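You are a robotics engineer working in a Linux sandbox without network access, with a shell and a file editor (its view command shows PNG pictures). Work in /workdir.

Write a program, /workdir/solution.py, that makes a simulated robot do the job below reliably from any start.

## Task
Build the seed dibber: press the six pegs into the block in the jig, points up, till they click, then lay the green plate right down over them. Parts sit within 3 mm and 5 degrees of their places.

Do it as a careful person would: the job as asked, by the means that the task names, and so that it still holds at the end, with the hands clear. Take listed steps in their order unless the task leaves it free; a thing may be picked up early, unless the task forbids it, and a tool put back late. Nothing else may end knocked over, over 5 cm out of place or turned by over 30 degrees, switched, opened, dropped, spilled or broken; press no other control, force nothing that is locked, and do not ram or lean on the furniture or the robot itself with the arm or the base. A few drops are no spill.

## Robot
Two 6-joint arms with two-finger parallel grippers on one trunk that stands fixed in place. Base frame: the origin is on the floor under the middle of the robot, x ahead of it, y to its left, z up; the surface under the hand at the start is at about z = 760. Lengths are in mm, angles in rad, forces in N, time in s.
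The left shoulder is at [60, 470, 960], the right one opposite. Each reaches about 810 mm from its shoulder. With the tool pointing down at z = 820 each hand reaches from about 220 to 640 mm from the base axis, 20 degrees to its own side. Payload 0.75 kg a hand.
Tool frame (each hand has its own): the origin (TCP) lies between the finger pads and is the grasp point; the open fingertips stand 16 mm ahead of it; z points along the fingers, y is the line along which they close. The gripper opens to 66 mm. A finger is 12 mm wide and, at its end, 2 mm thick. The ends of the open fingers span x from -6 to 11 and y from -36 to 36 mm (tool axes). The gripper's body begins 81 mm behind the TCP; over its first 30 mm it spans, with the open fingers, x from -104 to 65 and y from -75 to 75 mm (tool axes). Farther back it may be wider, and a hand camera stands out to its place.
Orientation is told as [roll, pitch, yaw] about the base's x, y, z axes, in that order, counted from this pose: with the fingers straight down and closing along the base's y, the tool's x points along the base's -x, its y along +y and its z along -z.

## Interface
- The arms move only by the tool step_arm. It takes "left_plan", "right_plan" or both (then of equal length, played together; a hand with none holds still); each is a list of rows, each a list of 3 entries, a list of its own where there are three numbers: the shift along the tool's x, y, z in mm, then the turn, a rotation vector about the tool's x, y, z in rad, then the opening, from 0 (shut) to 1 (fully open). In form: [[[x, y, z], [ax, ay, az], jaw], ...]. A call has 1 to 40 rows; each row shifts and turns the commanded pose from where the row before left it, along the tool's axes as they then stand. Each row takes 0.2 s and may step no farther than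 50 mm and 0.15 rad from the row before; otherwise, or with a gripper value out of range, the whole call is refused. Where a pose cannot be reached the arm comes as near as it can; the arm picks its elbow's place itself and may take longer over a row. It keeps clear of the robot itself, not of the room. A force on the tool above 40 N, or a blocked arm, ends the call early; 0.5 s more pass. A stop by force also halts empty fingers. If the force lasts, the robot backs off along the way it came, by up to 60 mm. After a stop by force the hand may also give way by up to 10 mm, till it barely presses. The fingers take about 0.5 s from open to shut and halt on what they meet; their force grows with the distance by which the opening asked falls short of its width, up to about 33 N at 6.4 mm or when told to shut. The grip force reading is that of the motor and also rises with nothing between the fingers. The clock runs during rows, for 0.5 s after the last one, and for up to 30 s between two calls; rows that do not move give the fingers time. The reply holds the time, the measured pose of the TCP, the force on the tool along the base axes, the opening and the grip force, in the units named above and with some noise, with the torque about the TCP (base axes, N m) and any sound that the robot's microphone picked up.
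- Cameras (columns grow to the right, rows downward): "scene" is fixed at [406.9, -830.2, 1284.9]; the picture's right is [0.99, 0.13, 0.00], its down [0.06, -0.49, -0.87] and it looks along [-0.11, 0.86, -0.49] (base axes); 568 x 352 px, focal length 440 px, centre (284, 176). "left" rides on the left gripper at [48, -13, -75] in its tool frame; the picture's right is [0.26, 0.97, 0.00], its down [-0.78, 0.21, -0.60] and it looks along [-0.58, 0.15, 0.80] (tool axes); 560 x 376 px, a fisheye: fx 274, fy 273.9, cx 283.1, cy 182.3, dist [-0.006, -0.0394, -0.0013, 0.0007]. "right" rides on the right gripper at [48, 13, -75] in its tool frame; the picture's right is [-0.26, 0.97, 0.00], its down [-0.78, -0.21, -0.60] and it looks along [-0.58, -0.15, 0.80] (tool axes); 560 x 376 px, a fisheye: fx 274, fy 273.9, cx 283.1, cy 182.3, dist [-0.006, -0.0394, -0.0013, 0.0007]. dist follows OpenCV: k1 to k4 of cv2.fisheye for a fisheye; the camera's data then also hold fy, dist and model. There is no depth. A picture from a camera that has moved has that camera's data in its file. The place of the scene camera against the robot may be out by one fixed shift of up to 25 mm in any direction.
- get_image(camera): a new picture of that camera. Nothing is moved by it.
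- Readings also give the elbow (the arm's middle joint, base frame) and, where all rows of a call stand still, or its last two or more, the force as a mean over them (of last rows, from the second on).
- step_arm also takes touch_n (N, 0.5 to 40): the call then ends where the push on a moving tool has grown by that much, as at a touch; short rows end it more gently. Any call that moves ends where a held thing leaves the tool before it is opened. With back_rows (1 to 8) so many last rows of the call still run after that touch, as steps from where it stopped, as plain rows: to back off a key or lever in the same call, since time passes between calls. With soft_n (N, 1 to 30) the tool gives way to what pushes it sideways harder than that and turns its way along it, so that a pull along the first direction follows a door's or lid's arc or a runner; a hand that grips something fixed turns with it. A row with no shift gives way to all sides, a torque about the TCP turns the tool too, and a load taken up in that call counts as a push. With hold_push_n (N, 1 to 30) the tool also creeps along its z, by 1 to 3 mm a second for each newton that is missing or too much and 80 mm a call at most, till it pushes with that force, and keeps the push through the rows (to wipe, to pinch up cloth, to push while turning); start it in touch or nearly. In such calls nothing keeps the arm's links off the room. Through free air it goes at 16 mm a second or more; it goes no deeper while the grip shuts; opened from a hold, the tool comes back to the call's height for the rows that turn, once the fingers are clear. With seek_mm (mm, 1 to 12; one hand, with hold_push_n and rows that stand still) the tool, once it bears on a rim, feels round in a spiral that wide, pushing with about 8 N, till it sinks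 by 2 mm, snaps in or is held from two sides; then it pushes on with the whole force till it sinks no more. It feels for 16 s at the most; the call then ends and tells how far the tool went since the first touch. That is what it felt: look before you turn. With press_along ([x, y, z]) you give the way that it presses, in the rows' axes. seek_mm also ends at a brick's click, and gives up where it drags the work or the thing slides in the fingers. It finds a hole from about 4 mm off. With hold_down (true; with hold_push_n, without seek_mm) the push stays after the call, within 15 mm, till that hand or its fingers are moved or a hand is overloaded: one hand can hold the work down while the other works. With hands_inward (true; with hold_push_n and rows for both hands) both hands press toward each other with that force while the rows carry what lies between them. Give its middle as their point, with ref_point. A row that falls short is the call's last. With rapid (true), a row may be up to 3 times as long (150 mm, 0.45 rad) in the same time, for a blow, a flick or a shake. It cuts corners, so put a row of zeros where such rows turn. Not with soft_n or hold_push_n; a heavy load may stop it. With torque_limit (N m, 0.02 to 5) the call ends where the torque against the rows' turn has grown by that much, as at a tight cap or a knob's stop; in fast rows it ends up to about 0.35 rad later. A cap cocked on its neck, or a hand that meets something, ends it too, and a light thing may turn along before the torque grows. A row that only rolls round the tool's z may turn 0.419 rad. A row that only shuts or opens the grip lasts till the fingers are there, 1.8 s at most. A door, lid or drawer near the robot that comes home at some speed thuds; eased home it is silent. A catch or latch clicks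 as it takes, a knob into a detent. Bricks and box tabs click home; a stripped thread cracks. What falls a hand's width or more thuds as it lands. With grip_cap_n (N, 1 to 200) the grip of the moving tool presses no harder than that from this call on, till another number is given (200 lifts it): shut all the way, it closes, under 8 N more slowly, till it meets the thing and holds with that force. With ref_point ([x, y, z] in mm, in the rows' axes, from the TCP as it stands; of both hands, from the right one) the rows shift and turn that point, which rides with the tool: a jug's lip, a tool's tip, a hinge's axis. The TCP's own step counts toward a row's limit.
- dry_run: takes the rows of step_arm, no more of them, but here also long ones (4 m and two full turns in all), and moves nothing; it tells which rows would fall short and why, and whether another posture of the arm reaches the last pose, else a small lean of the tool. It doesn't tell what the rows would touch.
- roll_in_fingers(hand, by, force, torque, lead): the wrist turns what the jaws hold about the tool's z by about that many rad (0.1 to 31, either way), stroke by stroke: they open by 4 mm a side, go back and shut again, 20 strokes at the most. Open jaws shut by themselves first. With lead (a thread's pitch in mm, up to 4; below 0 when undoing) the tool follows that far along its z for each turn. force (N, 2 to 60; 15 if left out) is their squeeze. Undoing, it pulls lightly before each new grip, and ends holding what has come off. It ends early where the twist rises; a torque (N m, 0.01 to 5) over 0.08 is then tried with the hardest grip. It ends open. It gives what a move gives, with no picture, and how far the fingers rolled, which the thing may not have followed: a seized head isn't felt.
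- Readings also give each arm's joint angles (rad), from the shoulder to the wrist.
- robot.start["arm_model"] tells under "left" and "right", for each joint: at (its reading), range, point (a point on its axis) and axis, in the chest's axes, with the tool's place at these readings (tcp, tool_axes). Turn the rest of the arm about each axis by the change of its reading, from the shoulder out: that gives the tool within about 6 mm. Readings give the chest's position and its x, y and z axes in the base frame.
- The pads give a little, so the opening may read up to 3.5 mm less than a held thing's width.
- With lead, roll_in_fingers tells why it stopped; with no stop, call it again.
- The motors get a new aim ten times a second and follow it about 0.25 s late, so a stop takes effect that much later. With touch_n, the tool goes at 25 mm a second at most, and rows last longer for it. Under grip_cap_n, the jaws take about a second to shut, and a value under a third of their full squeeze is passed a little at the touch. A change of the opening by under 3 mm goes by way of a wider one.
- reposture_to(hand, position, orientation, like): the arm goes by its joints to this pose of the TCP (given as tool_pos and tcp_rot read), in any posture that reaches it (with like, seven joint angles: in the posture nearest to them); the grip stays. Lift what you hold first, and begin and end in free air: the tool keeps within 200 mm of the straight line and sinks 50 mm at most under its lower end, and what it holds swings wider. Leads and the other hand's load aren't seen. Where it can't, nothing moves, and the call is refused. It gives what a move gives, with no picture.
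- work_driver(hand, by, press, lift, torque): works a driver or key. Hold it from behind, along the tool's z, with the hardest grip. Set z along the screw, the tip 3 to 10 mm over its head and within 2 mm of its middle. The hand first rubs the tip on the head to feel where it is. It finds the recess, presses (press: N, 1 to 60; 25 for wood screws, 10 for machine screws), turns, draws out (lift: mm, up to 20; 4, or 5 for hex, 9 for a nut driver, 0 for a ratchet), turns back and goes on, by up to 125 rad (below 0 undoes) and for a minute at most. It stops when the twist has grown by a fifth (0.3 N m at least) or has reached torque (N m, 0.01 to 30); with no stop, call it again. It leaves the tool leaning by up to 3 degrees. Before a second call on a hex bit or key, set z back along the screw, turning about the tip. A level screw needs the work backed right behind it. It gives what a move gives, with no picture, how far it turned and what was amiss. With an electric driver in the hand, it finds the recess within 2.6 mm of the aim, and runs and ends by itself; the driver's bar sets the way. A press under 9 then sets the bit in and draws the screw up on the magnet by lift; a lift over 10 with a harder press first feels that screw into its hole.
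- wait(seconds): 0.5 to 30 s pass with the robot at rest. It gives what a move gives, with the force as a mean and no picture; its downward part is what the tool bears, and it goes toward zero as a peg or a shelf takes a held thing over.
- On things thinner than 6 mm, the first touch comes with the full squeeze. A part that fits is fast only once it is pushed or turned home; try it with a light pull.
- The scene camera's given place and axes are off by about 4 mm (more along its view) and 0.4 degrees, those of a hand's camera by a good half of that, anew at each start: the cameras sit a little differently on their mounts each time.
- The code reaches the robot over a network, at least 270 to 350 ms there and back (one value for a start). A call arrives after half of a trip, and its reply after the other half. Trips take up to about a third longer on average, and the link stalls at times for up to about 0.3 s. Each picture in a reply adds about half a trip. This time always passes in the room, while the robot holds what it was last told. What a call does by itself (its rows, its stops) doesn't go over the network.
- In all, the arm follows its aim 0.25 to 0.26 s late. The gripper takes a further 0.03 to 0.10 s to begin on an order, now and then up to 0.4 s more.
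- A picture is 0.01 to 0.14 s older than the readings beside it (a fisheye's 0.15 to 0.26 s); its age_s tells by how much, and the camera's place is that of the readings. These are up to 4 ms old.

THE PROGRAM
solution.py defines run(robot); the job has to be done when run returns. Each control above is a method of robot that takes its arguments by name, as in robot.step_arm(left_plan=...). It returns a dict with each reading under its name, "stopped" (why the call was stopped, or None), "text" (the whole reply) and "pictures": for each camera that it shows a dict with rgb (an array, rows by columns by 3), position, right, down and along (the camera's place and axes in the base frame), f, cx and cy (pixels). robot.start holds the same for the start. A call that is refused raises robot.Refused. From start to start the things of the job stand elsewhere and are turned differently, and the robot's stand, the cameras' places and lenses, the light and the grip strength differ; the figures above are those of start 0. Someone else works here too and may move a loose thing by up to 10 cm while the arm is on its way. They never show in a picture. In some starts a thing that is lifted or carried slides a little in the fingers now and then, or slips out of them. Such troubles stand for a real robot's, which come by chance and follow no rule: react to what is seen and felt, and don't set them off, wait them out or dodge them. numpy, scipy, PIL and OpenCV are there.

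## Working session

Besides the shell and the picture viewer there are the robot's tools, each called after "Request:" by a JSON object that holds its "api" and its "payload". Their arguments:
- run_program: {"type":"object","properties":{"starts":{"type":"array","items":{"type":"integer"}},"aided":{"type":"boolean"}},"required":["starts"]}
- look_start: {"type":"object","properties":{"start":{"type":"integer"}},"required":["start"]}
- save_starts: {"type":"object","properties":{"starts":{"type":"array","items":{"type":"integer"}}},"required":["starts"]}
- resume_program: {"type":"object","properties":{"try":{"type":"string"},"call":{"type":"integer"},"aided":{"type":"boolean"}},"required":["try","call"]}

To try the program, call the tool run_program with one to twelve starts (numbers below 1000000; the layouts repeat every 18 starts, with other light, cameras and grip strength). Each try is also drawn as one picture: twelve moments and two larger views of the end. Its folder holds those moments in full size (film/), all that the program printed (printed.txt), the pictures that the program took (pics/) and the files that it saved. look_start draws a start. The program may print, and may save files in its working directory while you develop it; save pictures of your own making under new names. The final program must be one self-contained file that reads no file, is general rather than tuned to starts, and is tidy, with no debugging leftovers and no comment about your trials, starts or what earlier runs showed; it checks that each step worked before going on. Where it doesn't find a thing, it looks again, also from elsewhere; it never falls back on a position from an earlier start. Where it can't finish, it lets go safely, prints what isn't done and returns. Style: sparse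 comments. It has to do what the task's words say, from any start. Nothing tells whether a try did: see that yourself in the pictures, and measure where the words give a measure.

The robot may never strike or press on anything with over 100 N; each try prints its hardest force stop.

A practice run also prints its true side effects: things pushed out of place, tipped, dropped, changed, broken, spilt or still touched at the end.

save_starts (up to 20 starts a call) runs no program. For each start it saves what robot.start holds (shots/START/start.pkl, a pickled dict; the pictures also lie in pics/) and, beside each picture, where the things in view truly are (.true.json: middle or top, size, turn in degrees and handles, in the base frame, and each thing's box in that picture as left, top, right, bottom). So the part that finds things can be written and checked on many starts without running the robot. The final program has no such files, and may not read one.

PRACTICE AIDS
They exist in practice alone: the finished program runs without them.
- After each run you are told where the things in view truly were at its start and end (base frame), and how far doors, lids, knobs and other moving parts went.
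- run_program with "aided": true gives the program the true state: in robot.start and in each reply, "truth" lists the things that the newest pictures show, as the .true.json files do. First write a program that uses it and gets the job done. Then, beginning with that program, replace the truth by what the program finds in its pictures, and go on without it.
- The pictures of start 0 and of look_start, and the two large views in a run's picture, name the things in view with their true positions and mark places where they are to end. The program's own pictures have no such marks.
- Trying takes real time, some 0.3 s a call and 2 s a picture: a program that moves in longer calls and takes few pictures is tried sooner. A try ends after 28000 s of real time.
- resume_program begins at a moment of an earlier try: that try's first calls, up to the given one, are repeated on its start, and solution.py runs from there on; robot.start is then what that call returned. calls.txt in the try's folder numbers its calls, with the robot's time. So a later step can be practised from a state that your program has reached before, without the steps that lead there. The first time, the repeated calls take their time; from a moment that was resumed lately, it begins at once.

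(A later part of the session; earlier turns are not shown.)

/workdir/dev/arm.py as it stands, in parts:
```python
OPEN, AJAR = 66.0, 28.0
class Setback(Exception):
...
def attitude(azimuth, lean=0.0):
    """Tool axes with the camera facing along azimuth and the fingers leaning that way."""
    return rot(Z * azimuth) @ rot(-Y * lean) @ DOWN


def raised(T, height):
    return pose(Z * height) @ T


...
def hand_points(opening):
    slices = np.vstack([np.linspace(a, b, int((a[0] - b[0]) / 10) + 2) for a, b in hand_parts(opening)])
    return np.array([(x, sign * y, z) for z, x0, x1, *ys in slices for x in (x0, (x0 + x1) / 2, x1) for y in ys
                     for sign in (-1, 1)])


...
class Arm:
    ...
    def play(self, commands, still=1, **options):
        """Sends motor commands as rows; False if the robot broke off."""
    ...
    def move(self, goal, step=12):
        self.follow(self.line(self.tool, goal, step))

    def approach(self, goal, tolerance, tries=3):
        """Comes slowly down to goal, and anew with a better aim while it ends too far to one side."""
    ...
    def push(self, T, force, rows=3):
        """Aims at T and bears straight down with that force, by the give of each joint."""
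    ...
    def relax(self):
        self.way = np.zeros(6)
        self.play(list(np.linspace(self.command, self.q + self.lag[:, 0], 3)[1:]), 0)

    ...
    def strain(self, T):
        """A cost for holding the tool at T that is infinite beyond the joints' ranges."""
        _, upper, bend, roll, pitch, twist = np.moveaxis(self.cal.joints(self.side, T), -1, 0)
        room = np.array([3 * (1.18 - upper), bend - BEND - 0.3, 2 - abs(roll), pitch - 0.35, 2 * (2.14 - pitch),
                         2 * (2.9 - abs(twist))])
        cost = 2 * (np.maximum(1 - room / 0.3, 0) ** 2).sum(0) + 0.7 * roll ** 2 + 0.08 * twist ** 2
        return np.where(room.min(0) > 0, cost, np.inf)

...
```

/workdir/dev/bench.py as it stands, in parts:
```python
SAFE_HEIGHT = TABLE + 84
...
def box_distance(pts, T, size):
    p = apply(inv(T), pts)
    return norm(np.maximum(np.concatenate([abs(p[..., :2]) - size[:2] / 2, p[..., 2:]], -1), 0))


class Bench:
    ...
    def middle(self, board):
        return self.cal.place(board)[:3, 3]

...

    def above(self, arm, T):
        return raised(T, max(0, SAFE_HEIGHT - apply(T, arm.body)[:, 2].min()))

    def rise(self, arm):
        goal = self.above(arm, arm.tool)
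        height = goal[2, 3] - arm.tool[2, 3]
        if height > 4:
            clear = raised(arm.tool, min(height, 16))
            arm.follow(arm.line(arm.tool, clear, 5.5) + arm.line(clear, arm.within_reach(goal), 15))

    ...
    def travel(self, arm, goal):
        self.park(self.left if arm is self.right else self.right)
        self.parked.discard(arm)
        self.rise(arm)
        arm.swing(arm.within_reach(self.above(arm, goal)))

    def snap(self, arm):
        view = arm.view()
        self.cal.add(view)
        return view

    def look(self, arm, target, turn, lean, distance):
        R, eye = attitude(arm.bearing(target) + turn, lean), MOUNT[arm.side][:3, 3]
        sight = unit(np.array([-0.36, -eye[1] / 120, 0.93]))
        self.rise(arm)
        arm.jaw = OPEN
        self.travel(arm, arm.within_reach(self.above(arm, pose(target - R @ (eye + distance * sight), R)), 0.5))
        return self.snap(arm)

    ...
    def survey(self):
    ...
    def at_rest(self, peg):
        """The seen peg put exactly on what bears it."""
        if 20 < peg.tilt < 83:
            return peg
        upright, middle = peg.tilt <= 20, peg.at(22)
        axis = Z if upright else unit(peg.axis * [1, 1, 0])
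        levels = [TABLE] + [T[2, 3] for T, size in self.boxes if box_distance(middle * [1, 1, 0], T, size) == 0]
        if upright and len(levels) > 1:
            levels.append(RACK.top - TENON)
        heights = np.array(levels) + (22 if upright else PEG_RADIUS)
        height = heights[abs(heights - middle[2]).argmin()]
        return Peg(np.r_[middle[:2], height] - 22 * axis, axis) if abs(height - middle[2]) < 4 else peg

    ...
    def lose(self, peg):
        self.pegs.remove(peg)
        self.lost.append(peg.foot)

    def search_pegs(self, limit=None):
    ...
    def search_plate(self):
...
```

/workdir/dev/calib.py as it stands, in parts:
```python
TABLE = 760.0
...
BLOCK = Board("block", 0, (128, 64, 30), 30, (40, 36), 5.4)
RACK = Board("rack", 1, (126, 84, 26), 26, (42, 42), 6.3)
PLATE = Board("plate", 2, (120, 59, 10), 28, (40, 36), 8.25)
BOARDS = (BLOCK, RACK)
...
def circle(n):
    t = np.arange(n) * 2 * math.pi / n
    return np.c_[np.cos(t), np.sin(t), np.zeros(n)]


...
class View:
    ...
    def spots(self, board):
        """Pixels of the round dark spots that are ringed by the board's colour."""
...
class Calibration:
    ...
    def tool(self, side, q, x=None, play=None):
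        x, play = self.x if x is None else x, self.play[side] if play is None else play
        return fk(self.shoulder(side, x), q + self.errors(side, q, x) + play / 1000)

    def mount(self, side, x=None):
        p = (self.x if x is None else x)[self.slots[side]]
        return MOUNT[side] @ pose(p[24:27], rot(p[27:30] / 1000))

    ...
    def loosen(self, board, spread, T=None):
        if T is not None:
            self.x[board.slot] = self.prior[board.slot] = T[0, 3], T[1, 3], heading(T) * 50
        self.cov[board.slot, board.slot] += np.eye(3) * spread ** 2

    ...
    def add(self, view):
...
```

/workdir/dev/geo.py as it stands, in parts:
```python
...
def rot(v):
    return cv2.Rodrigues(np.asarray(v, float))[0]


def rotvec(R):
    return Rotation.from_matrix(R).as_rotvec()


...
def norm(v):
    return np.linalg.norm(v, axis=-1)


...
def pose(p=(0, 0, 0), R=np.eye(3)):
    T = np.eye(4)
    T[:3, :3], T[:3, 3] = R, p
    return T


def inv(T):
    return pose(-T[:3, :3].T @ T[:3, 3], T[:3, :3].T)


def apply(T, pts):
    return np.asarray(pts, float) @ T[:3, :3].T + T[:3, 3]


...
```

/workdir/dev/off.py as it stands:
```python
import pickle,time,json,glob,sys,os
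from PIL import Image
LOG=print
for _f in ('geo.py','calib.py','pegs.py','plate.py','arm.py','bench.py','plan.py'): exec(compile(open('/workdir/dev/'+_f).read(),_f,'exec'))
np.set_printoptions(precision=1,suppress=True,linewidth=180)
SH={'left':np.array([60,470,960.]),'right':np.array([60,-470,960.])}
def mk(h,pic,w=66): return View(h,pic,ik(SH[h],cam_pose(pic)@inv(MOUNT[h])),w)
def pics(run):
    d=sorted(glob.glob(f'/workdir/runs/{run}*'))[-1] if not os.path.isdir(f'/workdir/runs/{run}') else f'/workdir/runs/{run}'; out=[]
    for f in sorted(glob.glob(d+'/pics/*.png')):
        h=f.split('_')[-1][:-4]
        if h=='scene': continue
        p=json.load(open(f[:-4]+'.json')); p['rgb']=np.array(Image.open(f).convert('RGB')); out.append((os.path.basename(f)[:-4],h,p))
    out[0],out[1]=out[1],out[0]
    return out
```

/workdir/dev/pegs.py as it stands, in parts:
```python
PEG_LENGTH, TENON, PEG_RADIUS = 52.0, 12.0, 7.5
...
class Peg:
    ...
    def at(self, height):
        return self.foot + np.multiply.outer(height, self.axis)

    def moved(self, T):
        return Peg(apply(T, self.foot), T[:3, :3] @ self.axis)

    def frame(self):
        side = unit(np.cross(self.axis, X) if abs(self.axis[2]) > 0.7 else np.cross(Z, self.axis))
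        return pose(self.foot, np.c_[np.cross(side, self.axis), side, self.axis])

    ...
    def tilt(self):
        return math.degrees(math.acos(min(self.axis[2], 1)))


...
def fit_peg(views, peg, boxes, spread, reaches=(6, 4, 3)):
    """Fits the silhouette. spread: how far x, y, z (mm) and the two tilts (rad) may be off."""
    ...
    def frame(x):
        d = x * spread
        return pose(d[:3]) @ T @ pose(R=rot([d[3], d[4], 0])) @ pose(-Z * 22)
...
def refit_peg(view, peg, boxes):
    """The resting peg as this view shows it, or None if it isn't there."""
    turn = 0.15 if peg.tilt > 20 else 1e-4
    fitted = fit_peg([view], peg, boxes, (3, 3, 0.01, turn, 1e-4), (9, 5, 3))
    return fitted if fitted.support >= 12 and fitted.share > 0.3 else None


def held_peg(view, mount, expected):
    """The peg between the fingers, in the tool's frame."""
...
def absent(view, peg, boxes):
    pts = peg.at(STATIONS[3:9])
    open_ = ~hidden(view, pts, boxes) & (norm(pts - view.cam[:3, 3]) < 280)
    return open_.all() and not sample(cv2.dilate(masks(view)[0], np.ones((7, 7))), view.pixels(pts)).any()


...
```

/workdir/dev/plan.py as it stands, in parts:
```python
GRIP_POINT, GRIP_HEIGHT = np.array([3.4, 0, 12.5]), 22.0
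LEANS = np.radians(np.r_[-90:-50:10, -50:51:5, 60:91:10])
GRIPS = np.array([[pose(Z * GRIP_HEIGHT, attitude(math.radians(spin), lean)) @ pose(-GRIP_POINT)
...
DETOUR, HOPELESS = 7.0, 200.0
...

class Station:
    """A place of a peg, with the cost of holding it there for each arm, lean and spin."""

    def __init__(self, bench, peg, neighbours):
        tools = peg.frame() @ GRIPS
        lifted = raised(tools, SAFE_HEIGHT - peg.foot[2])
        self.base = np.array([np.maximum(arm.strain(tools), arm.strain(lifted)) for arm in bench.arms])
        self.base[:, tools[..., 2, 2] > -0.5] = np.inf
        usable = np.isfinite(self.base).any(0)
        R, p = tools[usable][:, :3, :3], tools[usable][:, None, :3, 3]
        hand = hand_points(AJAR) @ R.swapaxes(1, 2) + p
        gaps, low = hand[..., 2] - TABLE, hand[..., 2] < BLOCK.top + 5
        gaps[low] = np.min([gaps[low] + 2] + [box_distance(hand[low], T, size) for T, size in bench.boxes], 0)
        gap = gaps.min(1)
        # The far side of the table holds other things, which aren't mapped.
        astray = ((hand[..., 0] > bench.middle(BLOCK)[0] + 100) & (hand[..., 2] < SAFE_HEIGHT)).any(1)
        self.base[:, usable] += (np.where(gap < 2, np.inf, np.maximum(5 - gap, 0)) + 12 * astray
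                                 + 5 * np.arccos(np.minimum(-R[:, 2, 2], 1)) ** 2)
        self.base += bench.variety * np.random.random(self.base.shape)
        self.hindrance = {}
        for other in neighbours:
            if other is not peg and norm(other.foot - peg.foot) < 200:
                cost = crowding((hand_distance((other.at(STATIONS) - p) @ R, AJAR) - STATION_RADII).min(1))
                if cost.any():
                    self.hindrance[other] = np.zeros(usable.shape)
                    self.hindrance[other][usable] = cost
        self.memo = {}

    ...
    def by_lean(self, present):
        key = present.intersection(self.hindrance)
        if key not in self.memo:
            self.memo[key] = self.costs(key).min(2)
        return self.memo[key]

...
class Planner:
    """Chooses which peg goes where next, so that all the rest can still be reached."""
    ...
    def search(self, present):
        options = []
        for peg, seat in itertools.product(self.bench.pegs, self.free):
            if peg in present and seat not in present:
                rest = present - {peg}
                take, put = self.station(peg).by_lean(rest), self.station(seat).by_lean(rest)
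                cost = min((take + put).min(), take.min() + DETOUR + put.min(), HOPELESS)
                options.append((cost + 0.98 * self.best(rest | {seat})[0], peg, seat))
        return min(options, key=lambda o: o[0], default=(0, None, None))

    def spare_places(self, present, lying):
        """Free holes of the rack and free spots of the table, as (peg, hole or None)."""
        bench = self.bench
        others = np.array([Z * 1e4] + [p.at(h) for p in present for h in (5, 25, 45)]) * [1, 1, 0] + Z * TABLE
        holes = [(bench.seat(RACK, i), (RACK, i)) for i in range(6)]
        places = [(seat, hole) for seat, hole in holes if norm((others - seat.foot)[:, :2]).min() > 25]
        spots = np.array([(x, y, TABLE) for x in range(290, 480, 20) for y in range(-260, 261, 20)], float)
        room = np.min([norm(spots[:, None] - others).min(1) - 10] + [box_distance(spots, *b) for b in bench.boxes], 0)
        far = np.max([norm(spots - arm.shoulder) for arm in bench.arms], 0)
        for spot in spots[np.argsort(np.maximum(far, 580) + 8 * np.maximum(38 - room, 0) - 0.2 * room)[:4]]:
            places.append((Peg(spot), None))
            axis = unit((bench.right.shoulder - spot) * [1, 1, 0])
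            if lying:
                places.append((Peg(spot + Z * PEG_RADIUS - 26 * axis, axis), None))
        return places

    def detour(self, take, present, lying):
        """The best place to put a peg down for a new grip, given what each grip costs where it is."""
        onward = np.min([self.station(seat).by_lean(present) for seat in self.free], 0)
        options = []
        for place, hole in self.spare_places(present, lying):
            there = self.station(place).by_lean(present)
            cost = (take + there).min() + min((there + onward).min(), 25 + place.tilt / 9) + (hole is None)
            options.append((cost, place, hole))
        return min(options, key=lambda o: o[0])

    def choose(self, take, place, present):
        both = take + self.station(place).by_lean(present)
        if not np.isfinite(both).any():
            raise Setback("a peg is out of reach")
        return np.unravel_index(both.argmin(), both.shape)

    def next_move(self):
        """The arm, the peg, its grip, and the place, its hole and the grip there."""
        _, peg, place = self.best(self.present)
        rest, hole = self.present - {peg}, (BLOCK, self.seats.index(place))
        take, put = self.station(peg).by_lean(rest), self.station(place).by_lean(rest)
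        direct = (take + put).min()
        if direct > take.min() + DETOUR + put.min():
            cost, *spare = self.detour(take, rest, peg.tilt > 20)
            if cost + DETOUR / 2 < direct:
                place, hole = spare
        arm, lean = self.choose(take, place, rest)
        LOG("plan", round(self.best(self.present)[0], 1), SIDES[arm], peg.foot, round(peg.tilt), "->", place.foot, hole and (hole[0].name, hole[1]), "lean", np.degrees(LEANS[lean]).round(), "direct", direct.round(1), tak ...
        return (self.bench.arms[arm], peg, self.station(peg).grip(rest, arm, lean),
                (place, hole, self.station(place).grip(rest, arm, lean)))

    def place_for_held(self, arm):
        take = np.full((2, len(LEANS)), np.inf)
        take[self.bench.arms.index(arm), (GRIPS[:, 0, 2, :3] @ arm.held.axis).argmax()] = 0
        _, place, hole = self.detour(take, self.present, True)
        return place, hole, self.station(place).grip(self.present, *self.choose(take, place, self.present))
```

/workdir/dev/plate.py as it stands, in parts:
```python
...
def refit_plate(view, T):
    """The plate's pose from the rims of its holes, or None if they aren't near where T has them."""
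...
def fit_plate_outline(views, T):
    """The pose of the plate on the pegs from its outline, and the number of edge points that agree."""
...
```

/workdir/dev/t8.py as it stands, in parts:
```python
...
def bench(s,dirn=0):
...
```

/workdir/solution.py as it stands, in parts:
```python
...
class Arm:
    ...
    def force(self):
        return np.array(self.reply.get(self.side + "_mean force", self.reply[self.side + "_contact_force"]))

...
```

```bash
cd /workdir/dev; python3 - <<'EOF'
s=open('bench.py').read()
s=s.replace('''    return norm(np.maximum(np.concatenate([abs(p[..., :2]) - size[:2] / 2, p[..., 2:]], -1), 0))''','''    out = np.concatenate([abs(p[..., :2]) - size[:2] / 2, p[..., 2:]], -1)
    return norm(np.maximum(out, 0)) + np.minimum(out.max(-1), 0)''').replace("T, size) == 0]","T, size) < 0]")
s=s.replace('''    def above(self''','''    def clearance(self, tools):
        """How far the ajar hand stays from the table and the boards at each of these poses."""
        hand = hand_points(AJAR) @ tools[:, :3, :3].swapaxes(1, 2) + tools[:, None, :3, 3]
        gaps, low = hand[..., 2] - TABLE, hand[..., 2] < BLOCK.top + 6
        gaps[low] = np.min([gaps[low]] + [box_distance(hand[low], T, size) for T, size in self.boxes], 0)
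        # The far side of the table holds other things, which aren't mapped.
        astray = (hand[..., 0] > self.middle(BLOCK)[0] + 100) & (hand[..., 2] < SAFE_HEIGHT)
        return np.where(astray, np.minimum(gaps, 0), gaps).min(1)

    def above(self''')
open('bench.py','w').write(s)
s=open('plan.py').read()
s=s.replace("np.r_[-90:-50:10, -50:51:5, 60:91:10]","np.r_[-120:-60:10, -60:61:5, 70:121:10]")
a=s.index("        hand = hand_points"); b=s.index("        self.base += bench.variety")
s=s[:a]+'''        gap, slant = bench.clearance(tools[usable]), np.arccos(np.minimum(-R[:, 2, 2], 1))
        self.base[:, usable] += np.where(gap < -0.5, np.inf, 0.3 * np.maximum(5 - gap, 0) ** 2) + 5 * slant ** 2
'''+s[b:]
s=s.replace("take.min() + DETOUR + put.min(), HOPELESS","take.min() + detour_cost(peg) + put.min(), HOPELESS").replace("if direct > take.min() + DETOUR + put.min()","if direct > take.min() + detour_cost(peg) + put.min()")
s=s.replace('''class Station''','''def detour_cost(peg):
    return DETOUR * (1 if peg.upright else 2.5)


class Station''').replace("peg.tilt > 20","not peg.upright")
a=s.index("        for spot in spots[np.argsort"); b=s.index("    def detour(self")
s=s[:a]+'''        spots = spots[np.argsort(np.maximum(far, 580) + 8 * np.maximum(38 - room, 0) - 0.2 * room)[:4]]
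        places += [(Peg(spot), None) for spot in spots]
        return places + [(Peg(spots[0] + Z * PEG_RADIUS - 26 * axis, axis), None) for axis in circle(12) if lying]

'''+s[b:]
a=s.index("        options = []\n        for place, hole"); b=s.index("    def choose")
s=s[:a]+'''        options, onward = [], [onward]
        for place, hole in self.spare_places(present, lying):
            there = self.station(place).by_lean(present)
            rest = min((there + (onward[0] if place.upright else onward)).min(), 40)
            options.append(((take + there).min() + rest + (hole is None), place, hole))
            onward.append(there + rest + DETOUR)
        return min(options, key=lambda o: o[0])

'''+s[b:]
open('plan.py','w').write(s)
s=open('pegs.py').read()
s=s.replace('''        return math.degrees(math.acos(min(self.axis[2], 1)))
''','''        return math.degrees(math.acos(np.clip(self.axis[2], -1, 1)))

    @property
    def upright(self):
        return self.tilt < 20
''').replace("0.15 if peg.tilt > 20 else 1e-4","1e-4 if peg.upright else 0.15")
open('pegs.py','w').write(s)
EOF
OMP_NUM_THREADS=1 python3 t8.py | grep -E '^(1|2|5|6|14|a) '
```

```text
1 0 0.8 R>b3 0 (0,0) | R>b5 0 (0,0) | R>b4 10 (0,0) | L>b1 20 (1,1) | L>b0 15 (1,1) | L_>b2 60 (6,7)
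2 0 0.8 R>b3 15 (0,0) | R>b5 0 (0,0) | R>b4 0 (0,0) | L>b0 25 (1,2) | R>b1 30 (1,2) | R>b2 -5 (5,0)
5 0 1.0 R>b4 0 (0,0) | R>b1 15 (0,0) | R>b3 15 (0,0) | R>b2 30 (2,2) | L>b0 25 (1,2) | R_>T 90 (0,0) | R_>b5 50 (6,6)
6 0 1.0 R>b2 0 (0,0) | R>b5 15 (0,0) | R>b4 5 (0,0) | R>b1 20 (1,1) | L>b0 25 (1,2) | R_>T -100 (2,1) | R_>b3 -40 (8,8)
14 0 0.8 R>b4 0 (0,0) | R>b5 0 (0,0) | R>b1 10 (0,0) | R>b3 0 (3,0) | R>b2 -10 (4,0) | L_>b0 -50 (10,5)
1 1.57 0.7 R>b3 0 (0,0) | R>b5 0 (0,0) | R>b4 10 (0,0) | L>b1 20 (1,1) | L>b0 15 (1,1) | L_>b2 50 (8,5)
1 3.14 0.8 R>b3 0 (0,0) | R>b5 0 (0,0) | R>b4 10 (0,0) | L>b1 20 (1,1) | L>b0 15 (1,1) | L_>b2 50 (7,5)
1 4.7 0.8 R>b3 0 (0,0) | R>b5 0 (0,0) | R>b4 10 (0,0) | L>b1 20 (1,1) | L>b0 15 (1,1) | L_>b2 60 (5,7)
5 3.14 0.8 R>b3 15 (0,0) | R>b5 15 (0,0) | R>b4 0 (0,0) | R>b1 30 (2,2) | R_>b2 55 (6,6) | L>b0 25 (1,2)
6 1.57 0.7 R>b3 15 (0,0) | R>b5 0 (0,0) | R>b2 15 (1,0) | R>b4 5 (0,0) | L>b0 25 (1,2) | L_>b1 50 (11,5)
6 3.14 0.7 R>b4 0 (0,0) | R>b1 20 (1,1) | R>b3 15 (0,0) | R>b5 5 (0,0) | R_>b2 -50 (6,4) | L>b0 25 (1,2)
6 4.7 0.7 R>b2 0 (0,0) | R>b5 15 (0,0) | R>b4 5 (0,0) | R_>b1 60 (9,7) | R>b3 15 (1,0) | L>b0 25 (1,2)
14 1.57 0.8 R>b4 0 (0,0) | R>b5 0 (0,0) | R>b0 10 (0,0) | R>b2 0 (3,0) | R>b3 -10 (4,0) | L_>b1 50 (7,5)
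14 3.14 0.8 R>b4 0 (0,0) | R>b5 0 (0,0) | R>b0 10 (0,0) | R>b2 0 (3,0) | R>b3 -10 (4,0) | L_>b1 50 (7,5)
14 4.7 0.8 R>b4 0 (0,0) | R>b5 0 (0,0) | R>b1 10 (0,0) | R>b3 0 (3,0) | R>b2 -10 (4,0) | L_>b0 60 (4,7)
```

```bash
cd /workdir/dev; rm -f job0.py; cat > job.py <<'EOF'


class Job(Bench):
    variety = 0.0

    def pick(self, arm, peg, grip):
        self.rise(arm)
        arm.jaw = AJAR
        self.travel(arm, peg.frame() @ grip)
        view, seen = self.snap(arm), peg
        for gone in [p for p in self.pegs if absent(view, p, self.boxes)]:
            self.lose(gone)
            raise Setback("a peg is no longer where it was")
        for _ in range(4):
            seen = refit_peg(view, seen, self.boxes)
            if seen is None:
                self.lose(peg)
                raise Setback("the peg is not seen where it was")
            options = np.array([seen.frame() @ grip @ pose(X * d) for d in (0, -1, 1, -2, 2)])
            goal = options[np.minimum(self.clearance(options), 3.5).argmax() if peg.upright else 0]
            miss = arm.tool[:3, 3] - goal[:3, 3]
            LOG("pick", seen.foot - peg.foot, seen.support, round(seen.share, 2), miss)
            if norm(miss[:2]) < 2.5 and -3 < miss[2] < (3.5 if peg.upright else 1.5):
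                break
            arm.approach(goal, 1.8, 2)
            view = arm.view()
        arm.grip(0)
        if not 11.5 < arm.opening < 16.5:
            self.lose(peg)
            raise Setback("the fingers did not close on the peg")
        self.pegs.remove(peg)
        held = seen.moved(inv(arm.tool))
        arm.held = Peg(held.foot * [1, 0, 1], held.axis * [1, 0, 1])
        self.gauge(arm, arm.view())

    def gauge(self, arm, view):
        if arm.opening < 5:
            raise Setback("the peg has left the fingers")
        LOG("   held", arm.held.foot, arm.held.axis * 57.3)
        arm.held = held_peg(view, self.cal.mount(arm.side), arm.held)
        arm.load = arm.held.at(np.array([0, PEG_LENGTH]))
        LOG("   now ", arm.held.foot, arm.held.axis * 57.3, arm.held.support, arm.opening)

    def aim(self, arm, place, grip, height=0.0):
        """The tool pose that has the held peg that high over the place."""
        R = (place.frame() @ grip)[:3, :3]
        R = rot(np.cross(R @ arm.held.axis, place.axis)) @ R
        return pose(place.foot + Z * height - R @ arm.held.foot, R)

    def let_go(self, arm):
        arm.relax()
        arm.grip(AJAR)

    def put(self, arm, place, hole, grip):
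        self.travel(arm, self.aim(arm, place, grip))
        if hole is None:
            self.gauge(arm, self.snap(arm))
            arm.approach(self.aim(arm, place, grip, 4), 3)
            arm.move(self.aim(arm, place, grip, -2), 1.5)
        else:
            self.insert(arm, hole, grip)
        standing = arm.held.moved(arm.tool)
        self.let_go(arm)
        if hole is None or hole[0] is RACK:
            self.pegs.append(self.at_rest(standing))

    def insert(self, arm, hole, grip):
        board, clicks = hole[0], arm.clicks

        def sunk(depth):
            return self.aim(arm, self.seat(*hole), grip, TENON - depth)

        def entered(depth):
            LOG("entered", apply(arm.tool, arm.held.foot) - self.seat(*hole).at(TENON), arm.reply[arm.side + "_contact_force"])
            return arm.clicks > clicks or apply(arm.tool, arm.held.foot)[2] < board.top - depth
        for attempt in range(3):
            arm.move(sunk(-32), 8)
            self.cal.loosen(board, 1.0)
            self.gauge(arm, self.snap(arm))
            arm.approach(sunk(-3), 1.1)
            arm.move(sunk(6.5), 1.6)
            if not entered(3.3):
                down = -arm.tool[2, :3]
                arm.play([], 5, hold_push_n=6, seek_mm=3 + attempt, press_along=down.tolist())
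                LOG("seek", said(arm.reply))
            if entered(3.3) and board is BLOCK and arm.clicks == clicks:
                arm.push(sunk(8), 6)
                arm.push(sunk(11), 15, 5)
            arm.relax()
            if arm.clicks == clicks:
                self.gauge(arm, arm.view())
            if entered(4):
                if board is BLOCK:
                    self.filled.add(hole[1])
                    if arm.clicks > clicks:
                        self.clicked.add(hole[1])
                return
        raise Setback("the peg did not go into its hole")

    def measure(self, arm, i):
        """How far the peg in the block's hole stands above its seat."""
        seat = self.seat(BLOCK, i)
        peg = fit_peg([self.snap(arm)], Peg(seat.at(2)), self.boxes, (0.7, 0.7, 3, 0.02, 0.02), (9, 5, 3))
        LOG("measure", peg.foot - seat.foot, peg.axis * 57.3, peg.support, peg.share)
        if peg.support < 12:
            self.filled.remove(i)
            self.lost.append(seat.foot)
            raise Setback("the peg is not in its hole")
        return peg.foot[2] - seat.foot[2]

    def press_home(self, i):
        """Takes the peg by its cone, where the fingers can't slide, and presses till it clicks."""
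        arm, grip = Planner(self).grip_in_block(i)
        self.rise(arm)
        arm.jaw, clicks = AJAR, arm.clicks
        self.travel(arm, self.seat(BLOCK, i).frame() @ grip)
        self.cal.loosen(BLOCK, 1.0)
        height = self.measure(arm, i)
        goal = raised(self.seat(BLOCK, i).frame() @ grip, height + 19)
        arm.approach(goal, 1.5)
        arm.grip(0)
        for force in (16, 22, 28):
            if arm.clicks == clicks:
                arm.push(raised(goal, -2), force, 4)
        self.let_go(arm)
        if arm.clicks == clicks and self.measure(arm, i) > 1.5:
            raise Setback("the peg did not click")
        self.clicked.add(i)

    def plate_grips(self, target):
        """The arm and its poses, relative to the plate, for taking the plate and for laying it on the target."""
        options = []
        for arm, lean, *spins in itertools.product(self.arms, np.radians(range(-30, 31, 5)), (0, 1), (0, 1)):
            depth = min(9.5, self.plate[2, 3] - TABLE - 1.5) - 4.9 * abs(math.sin(lean))
            grips = [pose(-Z * depth, attitude(spin * math.pi, lean)) @ pose([-3.4, 0, -16]) for spin in spins]
            tools = np.array([raised(T @ grip, h) for T, grip in zip((self.plate, target), grips) for h in (0, 65)])
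            options.append((arm.strain(tools).sum() + 30 * lean ** 2, arm, *grips))
        cost, *choice = min(options, key=lambda o: o[0])
        if not np.isfinite(cost):
            raise Setback("the plate is out of reach")
        return choice

    def lay_plate(self):
        self.search_plate()
        target = raised(self.cal.place(BLOCK), PLATE.size[2])
        arm, take, lay = self.plate_grips(target)
        self.rise(arm)
        arm.jaw = OPEN
        self.travel(arm, self.plate @ take)
        for height in (22, 0):
            seen = refit_plate(arm.view(), self.plate)
            if seen is None:
                raise Setback("the plate is not seen where it was")
            LOG("plate", seen[:3, 3], np.degrees(rotvec(seen[:3, :3])))
            self.plate = seen
            arm.approach(raised(seen @ take, height), 2.0, 2)
        arm.grip(0)
        if not -5 < arm.opening - PLATE.size[1] < 2:
            raise Setback("the fingers did not close on the plate")
        held = inv(arm.tool) @ self.plate
        held[1, 3] = 0
        corners = np.array(list(itertools.product((-0.5, 0.5), (-0.5, 0.5), [-1]))) * PLATE.size
        arm.load = apply(held, corners)
        self.travel(arm, target @ lay)
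        seen = refit_plate(arm.view(), arm.tool @ held)
        LOG("held plate", held[:3, 3], None if seen is None else (inv(arm.tool) @ seen)[:3, 3], arm.opening)
        held = held if seen is None else inv(arm.tool) @ seen
        goal = target @ pose(R=(lay @ inv(take))[:3, :3]) @ inv(held)
        arm.approach(raised(goal, 38), 1.5)
        arm.move(raised(goal, -2), 2.5)
        arm.push(goal, 4)
        arm.relax()
        arm.grip(OPEN)
        self.plate = target

    def plate_gap(self):
        """How far the plate's highest corner stands above where it belongs."""
        target = raised(self.cal.place(BLOCK), PLATE.size[2])
        views = [self.look(self.right, target[:3, 3], *how) for how in ((0.9, 0.25, 190), (-0.9, 0.25, 190))]
        T, support = fit_plate_outline(views, target)
        LOG("laid", T[:3, 3] - target[:3, 3], np.degrees(rotvec(T[:3, :3] @ target[:3, :3].T)), support)
        return T[2, 3] - target[2, 3] + abs(T[2, :2]) @ PLATE.size[:2] / 2 if support > 35 else np.inf

    def step(self):
        """Does the next thing; True once all is done."""
        holding = [arm for arm in self.arms if arm.held]
        if holding:
            self.put(holding[0], *Planner(self).place_for_held(holding[0]))
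        elif self.filled - self.clicked:
            self.press_home(min(self.filled - self.clicked))
        elif self.missing and (self.lost or not self.pegs):
            self.search_pegs(8 if self.pegs else None)
            if self.missing and not self.pegs:
                raise Setback("a peg was not found")
        elif self.pegs:
            arm, peg, grip, destination = Planner(self).next_move()
            self.pick(arm, peg, grip)
            self.put(arm, *destination)
        else:
            self.lay_plate()
            return self.plate_gap() < 30
        return False

    def recover(self):
        for arm in self.arms:
            if arm.held and arm.opening < 5:
                self.lost.append(arm.tool[:3, 3])
                arm.held = None
            if not arm.held and not arm.jaw:
                arm.grip(min(OPEN, max(AJAR, arm.opening + 12)))

    def build(self):
        setbacks = 0
        while setbacks < 4:
            try:
                CHECKPOINT(self)
                self.recover()
                if self.step():
                    break
            except Setback as setback:
                print("Setback:", setback)
                setbacks += 1
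                self.variety = min(0.5 * setbacks, 3)
        for arm in self.arms:
            self.rise(arm)


def run(robot):
    job = Job(robot)
    job.survey()
    job.build()
EOF
cat > devtools.py <<'EOF'

import pickle,sys
np.set_printoptions(precision=1,suppress=True,linewidth=200)
_S=dict(t=0,n=0,k=0)
def LOG(*a): print('%d/%.0f'%(_S['n'],_S['t']),*a,file=_S['f'],flush=True)
def said(r): return [l for l in r['text'].split('\n') if not l.startswith(('left_','right_','chest','time','right joints','left joints'))]
def CHECKPOINT(J):
    pk=lambda p: p and (p.foot,p.axis)
    pickle.dump(dict(x=J.cal.x,cov=J.cal.cov,play=J.cal.play,arms=[{k:(pk(v) if k=='held' else v) for k,v in a.__dict__.items() if k not in('robot','cal')} for a in J.arms],pegs=[pk(p) for p in J.pegs],parked=[a in J.parked for a in J.arms],rest={k:v for k,v in J.__dict__.items() if k not in('robot','cal','arms','left','right','pegs','parked')}),open('c%d.pkl'%_S['n'],'wb'))
    LOG('--- checkpoint',sorted(J.filled),sorted(J.clicked))
class Spy:
    def __init__(s,r): s.r=r; s.start=r.start; s.Refused=r.Refused
    def step_arm(s,**k):
        r=s.r.step_arm(**k); _S['n']+=1; _S['t']=r['time']
        if said(r): LOG('said',said(r))
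        return r
    def get_image(s,**k):
        r=s.r.get_image(**k); _S['n']+=1
        if 'heard' in r.get('text',''): LOG('img said',r['text'])
        return r
_run=run
_print=print
def print(*a,**k):
    if 'file' not in k: _print('%d/%.0f >>>'%(_S['n'],_S['t']),*a,file=_S['f'],flush=True)
    _print(*a,**k)
def load(robot,run_dir,n):
    d=pickle.load(open('/workdir/runs/%s/c%d.pkl'%(run_dir,n),'rb')); robot.start=pickle.load(open('/workdir/shots/0/start.pkl','rb')); J=Job(robot); cal=J.cal
    cal.x=d['x'];cal.prior=cal.x.copy();cal.posterior=cal.cov=d['cov'];cal.settled=True;cal.known=set(BOARDS);cal.play=d['play']; _S['n']=n
    for a,s in zip(J.arms,d['arms']): a.__dict__.update(s); a.held=a.held and Peg(*a.held)
    J.pegs=[Peg(*p) for p in d['pegs']]; J.parked={a for a,p in zip(J.arms,d['parked']) if p}; J.__dict__.update(d['rest'])
    return J
def run(robot):
    _S['f']=open('log.txt','w'); robot=Spy(robot)
    if RESUME: resumed(load(robot,*RESUME))
    else: _run(robot)
def resumed(J): J.build()
RESUME=None
EOF
cat > b.sh <<'EOF'
#!/bin/bash
# usage: b.sh [run_dir call [extra.py]]
cd /workdir/dev; cat geo.py calib.py pegs.py plate.py arm.py bench.py plan.py job.py devtools.py $3 > ../solution.py
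[ -n "$1" ] && echo "RESUME=('$1',$2)" >> ../solution.py
python3 -m py_compile ../solution.py; rm -rf ../__pycache__; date
EOF
./b.sh
```

```text
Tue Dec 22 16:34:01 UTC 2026
```

Request:
{"api": "run_program", "payload": {"starts": [11,1,4]}}

```text
start 11: the program crashed; ended at 290 s after 132 calls; force stops 0; side effects: none; picture: runs/015_start11/film.png
truly, at the start (base frame, mm): depth plate middle [313.0, -223.0, 783.0], turned -103.0 degrees; dibber peg middle [243.0, 92.0, 786.0], turned 72.0 degrees; dibber peg middle [376.0, 120.0, 800.0], turned -79.0 degrees; dibber peg middle [418.0, 128.0, 800.0], turned -79.0 degrees; dibber peg middle [331.0, 14.0, 786.0], turned -96.0 degrees; dibber peg middle [358.0, -24.0, 786.0], turned 30.0 degrees; dibber peg middle [414.0, 17.0, 786.0], turned 84.0 degrees; peg rack middle [380.0, 99.0, 773.0], turned -79.0 degrees; dibber block middle [415.0, -100.0, 778.0], turned -90.0 degrees; ink pad lid middle [555.0, 17.0, 762.0], turned to 180.0 degrees (shut 0.0, open 180.0); mount board card middle [565.0, 140.0, 761.0], turned -87.0 degrees; ink pad middle [555.0, -57.0, 766.0], turned 0.0 degrees; plate rest middle [313.0, -223.0, 769.0], turned -103.0 degrees; rubber stamp middle [550.0, -150.0, 799.0], turned -90.0 degrees; front bottom slat middle [680.0, -60.0, 813.0], turned -90.0 degrees
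truly, at the end (base frame, mm): depth plate middle [313.0, -223.0, 783.0], turned -103.0 degrees; dibber peg middle [396.0, -101.0, 804.0], turned 35.0 degrees; dibber peg middle [375.0, 120.0, 800.0], turned -78.0 degrees; dibber peg middle [431.0, -58.0, 808.0], turned -67.0 degrees; dibber peg middle [432.0, -101.0, 805.0], turned -110.0 degrees; dibber peg middle [432.0, -141.0, 804.0], turned 58.0 degrees; dibber peg middle [395.0, -141.0, 804.0], turned 69.0 degrees; dibber block middle [414.0, -100.0, 778.0], turned -90.0 degrees; ink pad middle [555.0, -57.0, 766.0], turned 0.0 degrees; ink pad lid middle [555.0, 17.0, 762.0], turned to 180.0 degrees (shut 0.0, open 180.0); rubber stamp middle [550.0, -150.0, 799.0], turned -90.0 degrees; peg rack middle [380.0, 99.0, 773.0], turned -79.0 degrees; plate rest middle [313.0, -223.0, 769.0], turned -103.0 degrees; mount board card middle [565.0, 140.0, 761.0], turned -87.0 degrees; front bottom slat middle [680.0, -60.0, 813.0], turned -90.0 degrees; blunt pencil middle [580.0, -278.0, 763.0], turned -86.0 degrees
truly, parts that move: ink pad lid turns from 0 (shut) to 180 (open) degrees: 180 at the start, 180 to 180 on the way, 180 at the end; front left nail slides from 0 (shut) to 20 (open) mm: 0 at the start, 0 to 0 on the way, 0 at the end; front right nail slides from 0 (shut) to 20 (open) mm: 0 at the start, 0 to 0 on the way, 0 at the end; sharpener crank turns from 0 (shut) to 360 (open) degrees: 0 at the start, 0 to 0 on the way, 0 at the end
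Traceback (most recent call last):
  File "solution.py", line 1455, in run
    else: _run(robot)
          ~~~~^^^^^^^
  File "solution.py", line 1420, in run
    job.build()
    ~~~~~~~~~^^
  File "solution.py", line 1407, in build
    if self.step():
       ~~~~~~~~~^^
  File "solution.py", line 1379, in step
    self.press_home(min(self.filled - self.clicked))
    ~~~~~~~~~~~~~~~^^^^^^^^^^^^^^^^^^^^^^^^^^^^^^^^^
  File "solution.py", line 1302, in press_home
    arm, grip = Planner(self).grip_in_block(i)
                ^^^^^^^^^^^^^^^^^^^^^^^^^^^
AttributeError: 'Planner' object has no attribute 'grip_in_block'

start 1: the program crashed; ended at 255 s after 109 calls; force stops 0; side effects: none; picture: runs/015_start1/film.png
truly, at the start (base frame, mm): depth plate middle [378.0, -259.0, 783.0], turned -75.0 degrees; dibber peg middle [269.0, 53.0, 786.0], turned -36.0 degrees; dibber peg middle [313.0, 126.0, 767.0], turned 37.0 degrees; dibber peg middle [388.0, 135.0, 786.0], turned 92.0 degrees; dibber peg middle [327.0, -24.0, 786.0], turned 86.0 degrees; dibber peg middle [365.0, 42.0, 800.0], turned -56.0 degrees; dibber peg middle [472.0, 50.0, 786.0], turned 152.0 degrees; peg rack middle [354.0, 60.0, 773.0], turned -56.0 degrees; dibber block middle [415.0, -100.0, 778.0], turned -90.0 degrees; plate rest middle [378.0, -259.0, 769.0], turned -75.0 degrees; rubber stamp middle [550.0, -150.0, 799.0], turned -90.0 degrees; ink pad middle [555.0, -57.0, 766.0], turned 0.0 degrees; blunt pencil middle [580.0, -278.0, 763.0], turned -86.0 degrees; ink pad lid middle [555.0, 17.0, 762.0], turned to 180.0 degrees (shut 0.0, open 180.0); mount board card middle [565.0, 140.0, 761.0], turned -87.0 degrees; blunt pencil middle [610.0, -278.0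, 763.0], turned -93.0 degrees
truly, at the end (base frame, mm): depth plate middle [378.0, -259.0, 783.0], turned -75.0 degrees; dibber peg middle [431.0, -140.0, 805.0], turned -9.0 degrees; dibber peg middle [313.0, 126.0, 767.0], turned 37.0 degrees; dibber peg middle [388.0, 135.0, 786.0], turned 92.0 degrees; dibber peg middle [432.0, -100.0, 804.0], turned 76.0 degrees; dibber peg middle [397.0, -99.0, 805.0], turned -78.0 degrees; dibber peg middle [430.0, -57.0, 808.0], turned 133.0 degrees; dibber block middle [414.0, -99.0, 778.0], turned -90.0 degrees; ink pad middle [555.0, -57.0, 766.0], turned 0.0 degrees; peg rack middle [353.0, 59.0, 773.0], turned -56.0 degrees; ink pad lid middle [555.0, 17.0, 762.0], turned to 180.0 degrees (shut 0.0, open 180.0); rubber stamp middle [550.0, -150.0, 799.0], turned -90.0 degrees; plate rest middle [378.0, -259.0, 769.0], turned -75.0 degrees; mount board card middle [565.0, 140.0, 761.0], turned -87.0 degrees; front bottom slat middle [680.0, -60.0, 813.0], turned -90.0 degrees; blunt pencil middle [580.0, -278.0, 763.0], turned -86.0 degrees
truly, parts that move: ink pad lid turns from 0 (shut) to 180 (open) degrees: 180 at the start, 180 to 180 on the way, 180 at the end; sharpener crank turns from 0 (shut) to 360 (open) degrees: 0 at the start, 0 to 0 on the way, 0 at the end; front left nail slides from 0 (shut) to 20 (open) mm: 0 at the start, 0 to 0 on the way, 0 at the end; front right nail slides from 0 (shut) to 20 (open) mm: 0 at the start, 0 to 0 on the way, 0 at the end
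Traceback (most recent call last):
  File "solution.py", line 1455, in run
    else: _run(robot)
          ~~~~^^^^^^^
  File "solution.py", line 1420, in run
    job.build()
    ~~~~~~~~~^^
  File "solution.py", line 1407, in build
    if self.step():
       ~~~~~~~~~^^
  File "solution.py", line 1379, in step
    self.press_home(min(self.filled - self.clicked))
    ~~~~~~~~~~~~~~~^^^^^^^^^^^^^^^^^^^^^^^^^^^^^^^^^
  File "solution.py", line 1302, in press_home
    arm, grip = Planner(self).grip_in_block(i)
                ^^^^^^^^^^^^^^^^^^^^^^^^^^^
AttributeError: 'Planner' object has no attribute 'grip_in_block'

start 4: the program ran to its end; ended at 324 s after 159 calls; force stops 0; side effects: none; picture: runs/015_start4/film.png
truly, at the start (base frame, mm): depth plate middle [403.0, -412.0, 783.0], turned -85.0 degrees; dibber peg middle [326.0, 7.0, 786.0], turned 121.0 degrees; dibber peg middle [437.0, 87.0, 786.0], turned 113.0 degrees; dibber peg middle [476.0, 75.0, 786.0], turned -127.0 degrees; dibber peg middle [349.0, -59.0, 786.0], turned 177.0 degrees; dibber peg middle [437.0, -73.0, 786.0], turned -100.0 degrees; dibber peg middle [508.0, -65.0, 786.0], turned 9.0 degrees; peg rack middle [430.0, -10.0, 773.0], turned -90.0 degrees; dibber block middle [465.0, -200.0, 778.0], turned -90.0 degrees; mount board card middle [615.0, 40.0, 761.0], turned -87.0 degrees; ink pad lid middle [605.0, -83.0, 762.0], turned to 180.0 degrees (shut 0.0, open 180.0); ink pad middle [605.0, -157.0, 766.0], turned 0.0 degrees; plate rest middle [403.0, -412.0, 769.0], turned -85.0 degrees; rubber stamp middle [600.0, -250.0, 799.0], turned -90.0 degrees; front bottom slat middle [730.0, -160.0, 813.0], turned -90.0 degrees
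truly, at the end (base frame, mm): depth plate middle [465.0, -201.0, 795.0], turned -90.0 degrees; dibber peg middle [483.0, -161.0, 804.0], turned 105.0 degrees; dibber peg middle [483.0, -201.0, 804.0], turned 161.0 degrees; dibber peg middle [483.0, -241.0, 804.0], turned -83.0 degrees; dibber peg middle [447.0, -241.0, 804.0], turned 150.0 degrees; dibber peg middle [447.0, -201.0, 804.0], turned -128.0 degrees; dibber peg middle [447.0, -161.0, 804.0], turned -36.0 degrees; dibber block middle [465.0, -201.0, 778.0], turned -90.0 degrees; peg rack middle [430.0, -10.0, 773.0], turned -90.0 degrees; rubber stamp middle [600.0, -250.0, 799.0], turned -90.0 degrees; ink pad middle [605.0, -157.0, 766.0], turned 0.0 degrees; ink pad lid middle [605.0, -83.0, 762.0], turned to 180.0 degrees (shut 0.0, open 180.0); plate rest middle [402.0, -412.0, 769.0], turned -85.0 degrees; blunt pencil middle [630.0, -378.0, 763.0], turned -86.0 degrees; front bottom slat middle [730.0, -160.0, 813.0], turned -90.0 degrees; mount board card middle [615.0, 40.0, 761.0], turned -87.0 degrees
truly, parts that move: ink pad lid turns from 0 (shut) to 180 (open) degrees: 180 at the start, 180 to 180 on the way, 180 at the end; front left nail slides from 0 (shut) to 20 (open) mm: 0 at the start, 0 to 0 on the way, 0 at the end; front right nail slides from 0 (shut) to 20 (open) mm: 0 at the start, 0 to 0 on the way, 0 at the end; paper drawer slides from 0 (shut) to 330 (open) mm: 0 at the start, 0 to 0 on the way, 0 at the end; back left nail slides from 0 (shut) to 20 (open) mm: 0 at the start, 0 to 0 on the way, 0 at the end; sharpener crank turns from 0 (shut) to 360 (open) degrees: 0 at the start, 0 to 0 on the way, 0 at the end
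```

```bash
cd /workdir/runs; cat 015_start11/log.txt | cut -c1-230
```

```text
26/58 found [336.1  12.4 759.8] [-0.  0. 10.] 323 0.9444444444444444
26/58 found [419.2  13.9 760.1] [-0.1  0.  10. ] 300 0.872093023255814
26/58 found [362.4 -26.1 759.7] [-0.  0. 10.] 286 0.7688172043010753
26/58 found [383.2 117.6 773.4] [-0. -0. 10.] 253 0.8846153846153846
26/58 found [424.5 125.  773.8] [-0. -0. 10.] 223 0.7743055555555556
26/58 found [249.1  91.9 759.8] [ 0.1  0.  10. ] 164 0.8770053475935828
26/58 --- checkpoint [] []
26/58 plan 3.9 right [336.   12.4 760. ] 0 -> [ 436.3 -103.5  778. ] ('block', 3) lean 0.0 direct 0.0 0.0 0.0
28/70 pick [-0.1  0.4  0. ] 41 1.0 [ 0.4  0.6 71.4]
29/74 approach [ 0.7 -0.1  1.6]
30/74 pick [0.6 1.3 0. ] 53 0.84 [-0.3  0.7  1.6]
32/76    held [ 2.2  0.  35.4] [ -0.1   0.  -57.3]
32/76    now  [ 3.7 -0.2 35.4] [ -0.4   0.1 -57.3] 37 13.6
36/83    held [ 3.7 -0.2 35.4] [ -0.4   0.1 -57.3]
36/83    now  [ 3.7 -0.3 35.4] [ -0.3   0.1 -57.3] 36 13.6
37/86 approach [ 1.3 -0.4  1.7]
38/88 approach [-1.1 -0.8 -0.7]
39/91 approach [-1.2 -0.7 -2.4]
40/93 entered [ 0.3  0.4 -3.1] [-1.5, 0.4, 3.8]
41/109 said ['the right tool went since the first touch: [-0.1, -1.2, -9.2]', 'heard: snap', 'stopped in row 5 (right hand): it sank and bears again, or is held from two sides; the commanded pose is now the measured one']
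41/109 seek ['the right tool went since the first touch: [-0.1, -1.2, -9.2]', 'heard: snap', 'stopped in row 5 (right hand): it sank and bears again, or is held from two sides; the commanded pose is now the measured one']
41/109 entered [  0.4  -0.6 -13.2] [-1.1, -1.3, -0.3]
42/110 entered [  0.9   0.1 -13.2] [2.7, 3.6, 0.9]
44/113 --- checkpoint [3] [3]
44/113 plan 4.0 right [362.4 -26.1 760. ] 0 -> [ 436.3 -142.7  778. ] ('block', 5) lean 0.0 direct 0.0 0.0 0.0
47/118 pick [ 0.4 -0.  -0. ] 29 0.66 [ 0.8  0.3 64.6]
48/122 approach [1.9 1.3 4.2]
49/124 approach [-2.5 -1.6 -3.8]
50/124 pick [ 1.   0.4 -0. ] 30 0.46 [-2.9 -1.6 -4.1]
51/127 approach [ 2.5 -0.2  1.2]
52/130 approach [-1.5  0.8  1.7]
53/130 pick [1.3 0.2 0. ] 42 0.66 [-1.6  1.2  1.4]
55/132    held [ 1.6 -0.  35.2] [ -0.    0.  -57.3]
55/132    now  [ 2.1 -0.1 35.2] [ -0.   -0.1 -57.3] 25 13.7
59/139    held [ 2.1 -0.1 35.2] [ -0.   -0.1 -57.3]
59/139    now  [ 2.1 -0.1 35.1] [ -0.2  -0.2 -57.3] 33 13.7
60/142 approach [0.7 0.4 0.4]
61/145 entered [ 1.5 -0.5 -3.5] [0.5, -0.2, 5.5]
61/145 entered [ 1.5 -0.5 -3.5] [0.5, -0.2, 5.5]
62/146 push 6 [ 1.3 -0.5  1. ] [-2.1 -2.5  1.1 -1.2 -3.5 -0.2] [-0.  30.2 15.9  0.2 -0.   0. ] [2.9, 0.93, 10.1] 1 13.7
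63/149 said ['heard: snap']
63/149 push 15 [ 0.1 -1.9 -3.4] [ -3.2   0.7  11.5   0.6 -14.1  -1.9] [-0.  75.4 39.6  0.5 -0.1  0. ] [5.9, 3.42, 15.17] 2 13.7
64/150 entered [ -0.1  -1.9 -14.6] [0.5, -0.7, 2.4]
66/152 --- checkpoint [3, 5] [3, 5]
66/152 plan 4.0 right [249.2  92.  760. ] 0 -> [ 401.6 -101.2  778. ] ('block', 2) lean 10.0 direct 0.3 0.2 0.2
70/159 pick [ 0.3  0.1 -0. ] 55 1.0 [-0.3  1.2 61.5]
71/163 approach [ 4.  -0.7  0.6]
72/166 approach [-0.2 -0.8 -2.2]
73/166 pick [0.5 1.2 0. ] 67 0.94 [-1.1  0.4 -2. ]
75/168    held [ 4.1  0.  32.1] [-10.   -0.  -56.4]
75/168    now  [ 6.6 -0.4 32. ] [-10.4   0.3 -56.3] 39 13.9
79/176    held [ 6.6 -0.4 32. ] [-10.4   0.3 -56.3]
79/176    now  [ 7.9 -0.2 32.2] [-10.2   0.2 -56.4] 37 13.9
80/179 approach [1.9 0.4 0.8]
81/181 approach [ 0.4  0.2 -0.5]
82/184 entered [ 1.1 -0.1 -3.2] [-1.8, -2.3, 6.4]
83/201 said ['the right tool went since the first touch: [0.2, 0.2, -7.2]']
83/201 seek ['the right tool went since the first touch: [0.2, 0.2, -7.2]']
83/201 entered [  1.2   0.1 -11.7] [4.6, 5.9, 9.4]
84/202 said ['heard: snap']
84/202 push 6 [-0.8 -1.7 -5.2] [ -2.4   1.6  18.5   4.2 -26.4 -10.4] [-0.  30.4 17.2  0.2  2.1  0. ] [2.32, 2.68, 9.54] 3 13.9
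85/205 push 15 [-1.1 -2.7 -3.9] [ -3.9  -2.1  20.5   6.2 -22.6  -8.3] [-0.  75.9 42.7  0.4  5.2 -0. ] [3.19, 4.17, 19.05] 3 13.9
86/206 entered [ -0.5  -2.  -14.9] [0.5, 2.0, 10.0]
88/209 --- checkpoint [2, 3, 5] [2, 3, 5]
88/209 plan 3.8 right [419.   13.9 760. ] 0 -> [ 401.2 -141.3  778. ] ('block', 4) lean 10.0 direct 0.3 0.2 0.2
92/216 pick [0.6 0.7 0. ] 57 0.98 [-0.4 -4.3 61.1]
93/220 approach [ 0.6  1.  -0.3]
94/220 pick [1.3 1.4 0. ] 66 0.94 [ 0.1  2.3 -0.2]
96/221    held [ 7. -0. 33.] [ -9.9  -0.  -56.4]
96/221    now  [ 8.8 -0.3 33. ] [-10.1   0.  -56.4] 48 13.5
100/229    held [ 8.8 -0.3 33. ] [-10.1   0.  -56.4]
100/229    now  [ 8.7 -0.2 33.1] [-10.    0.  -56.4] 29 13.5
101/232 approach [1.7 1.  0.2]
102/235 approach [-0.5 -1.1 -0.2]
103/238 approach [-0.1 -1.   0. ]
104/240 entered [ 0.4 -0.8 -3.7] [0.0, -0.4, 5.8]
104/240 entered [ 0.4 -0.8 -3.7] [0.0, -0.4, 5.8]
105/242 push 6 [ 0.4 -0.8  0.9] [-1.7 -3.4  2.8 -0.1 -1.6  5.7] [-0.  28.7 16.5  0.1  2.   0. ] [2.2, 2.62, 9.22] 3 13.5
106/244 said ['heard: snap']
106/244 push 15 [-1.3 -2.4 -2.2] [-2.4  1.1  6.2  2.1  0.4  4.4] [-0.  71.7 41.   0.2  5.  -0. ] [4.08, 4.08, 14.3] 4 13.5
107/245 entered [ -1.7  -2.6 -13.2] [0.4, 0.2, -1.1]
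109/248 --- checkpoint [2, 3, 4, 5] [2, 3, 4, 5]
109/248 plan 3.6 left [424.4 125.  774. ] 0 -> [438.2 -62.1 778. ] ('block', 1) lean 25.0 direct 2.2 1.3 1.0
113/258 pick [ 0.2  0.6 -0. ] 47 0.9 [-6.9 -3.9 47.5]
114/261 approach [-0.4 -2.1  1.7]
115/264 approach [ 1.   2.5 -0.9]
116/264 pick [0.7 0.4 0. ] 34 0.81 [ 0.3  2.5 -1.2]
117/267 approach [-0.5 -0.1 -0.8]
118/267 pick [0.7 0.2 0. ] 34 0.83 [-0.9  0.2 -1.3]
120/269    held [11.7  0.  31.5] [-24.1   0.  -52. ]
120/269    now  [10.   0.4 31.3] [-24.1   0.  -52. ] 18 13.9
124/276    held [10.   0.4 31.3] [-24.1   0.  -52. ]
124/276    now  [10.9  0.2 31.2] [-24.3   0.  -51.9] 48 13.9
125/279 approach [-0.9 -0.2  0.3]
126/281 entered [-0.1  0.1 -4. ] [-2.3, 2.7, 3.0]
126/281 entered [-0.1  0.1 -4. ] [-2.3, 2.7, 3.0]
127/283 push 6 [-0.4  0.8  0.3] [-0.6 -5.   8.6  3.9 -4.  -4.6] [ 0.  38.5 21.6  0.3  4.4 -0. ] [0.84, -0.47, 8.07] 0 13.9
128/285 push 15 [-1.7  3.4 -3.5] [ 0.3 -3.8 16.3  3.1 -0.7  2.8] [ 0.  96.2 54.   0.8 11.1  0. ] [5.93, -6.97, 17.3] 0 13.9
130/287    held [10.9  0.2 31.2] [-24.3   0.  -51.9]
130/287    now  [ 6.8  0.  26.6] [-18.1   0.1 -54.4] 25 13.9
130/287 entered [-1.2  0.8 -8.8] [4.2, -4.7, 4.6]
132/290 --- checkpoint [1, 2, 3, 4, 5] [2, 3, 4, 5]
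```

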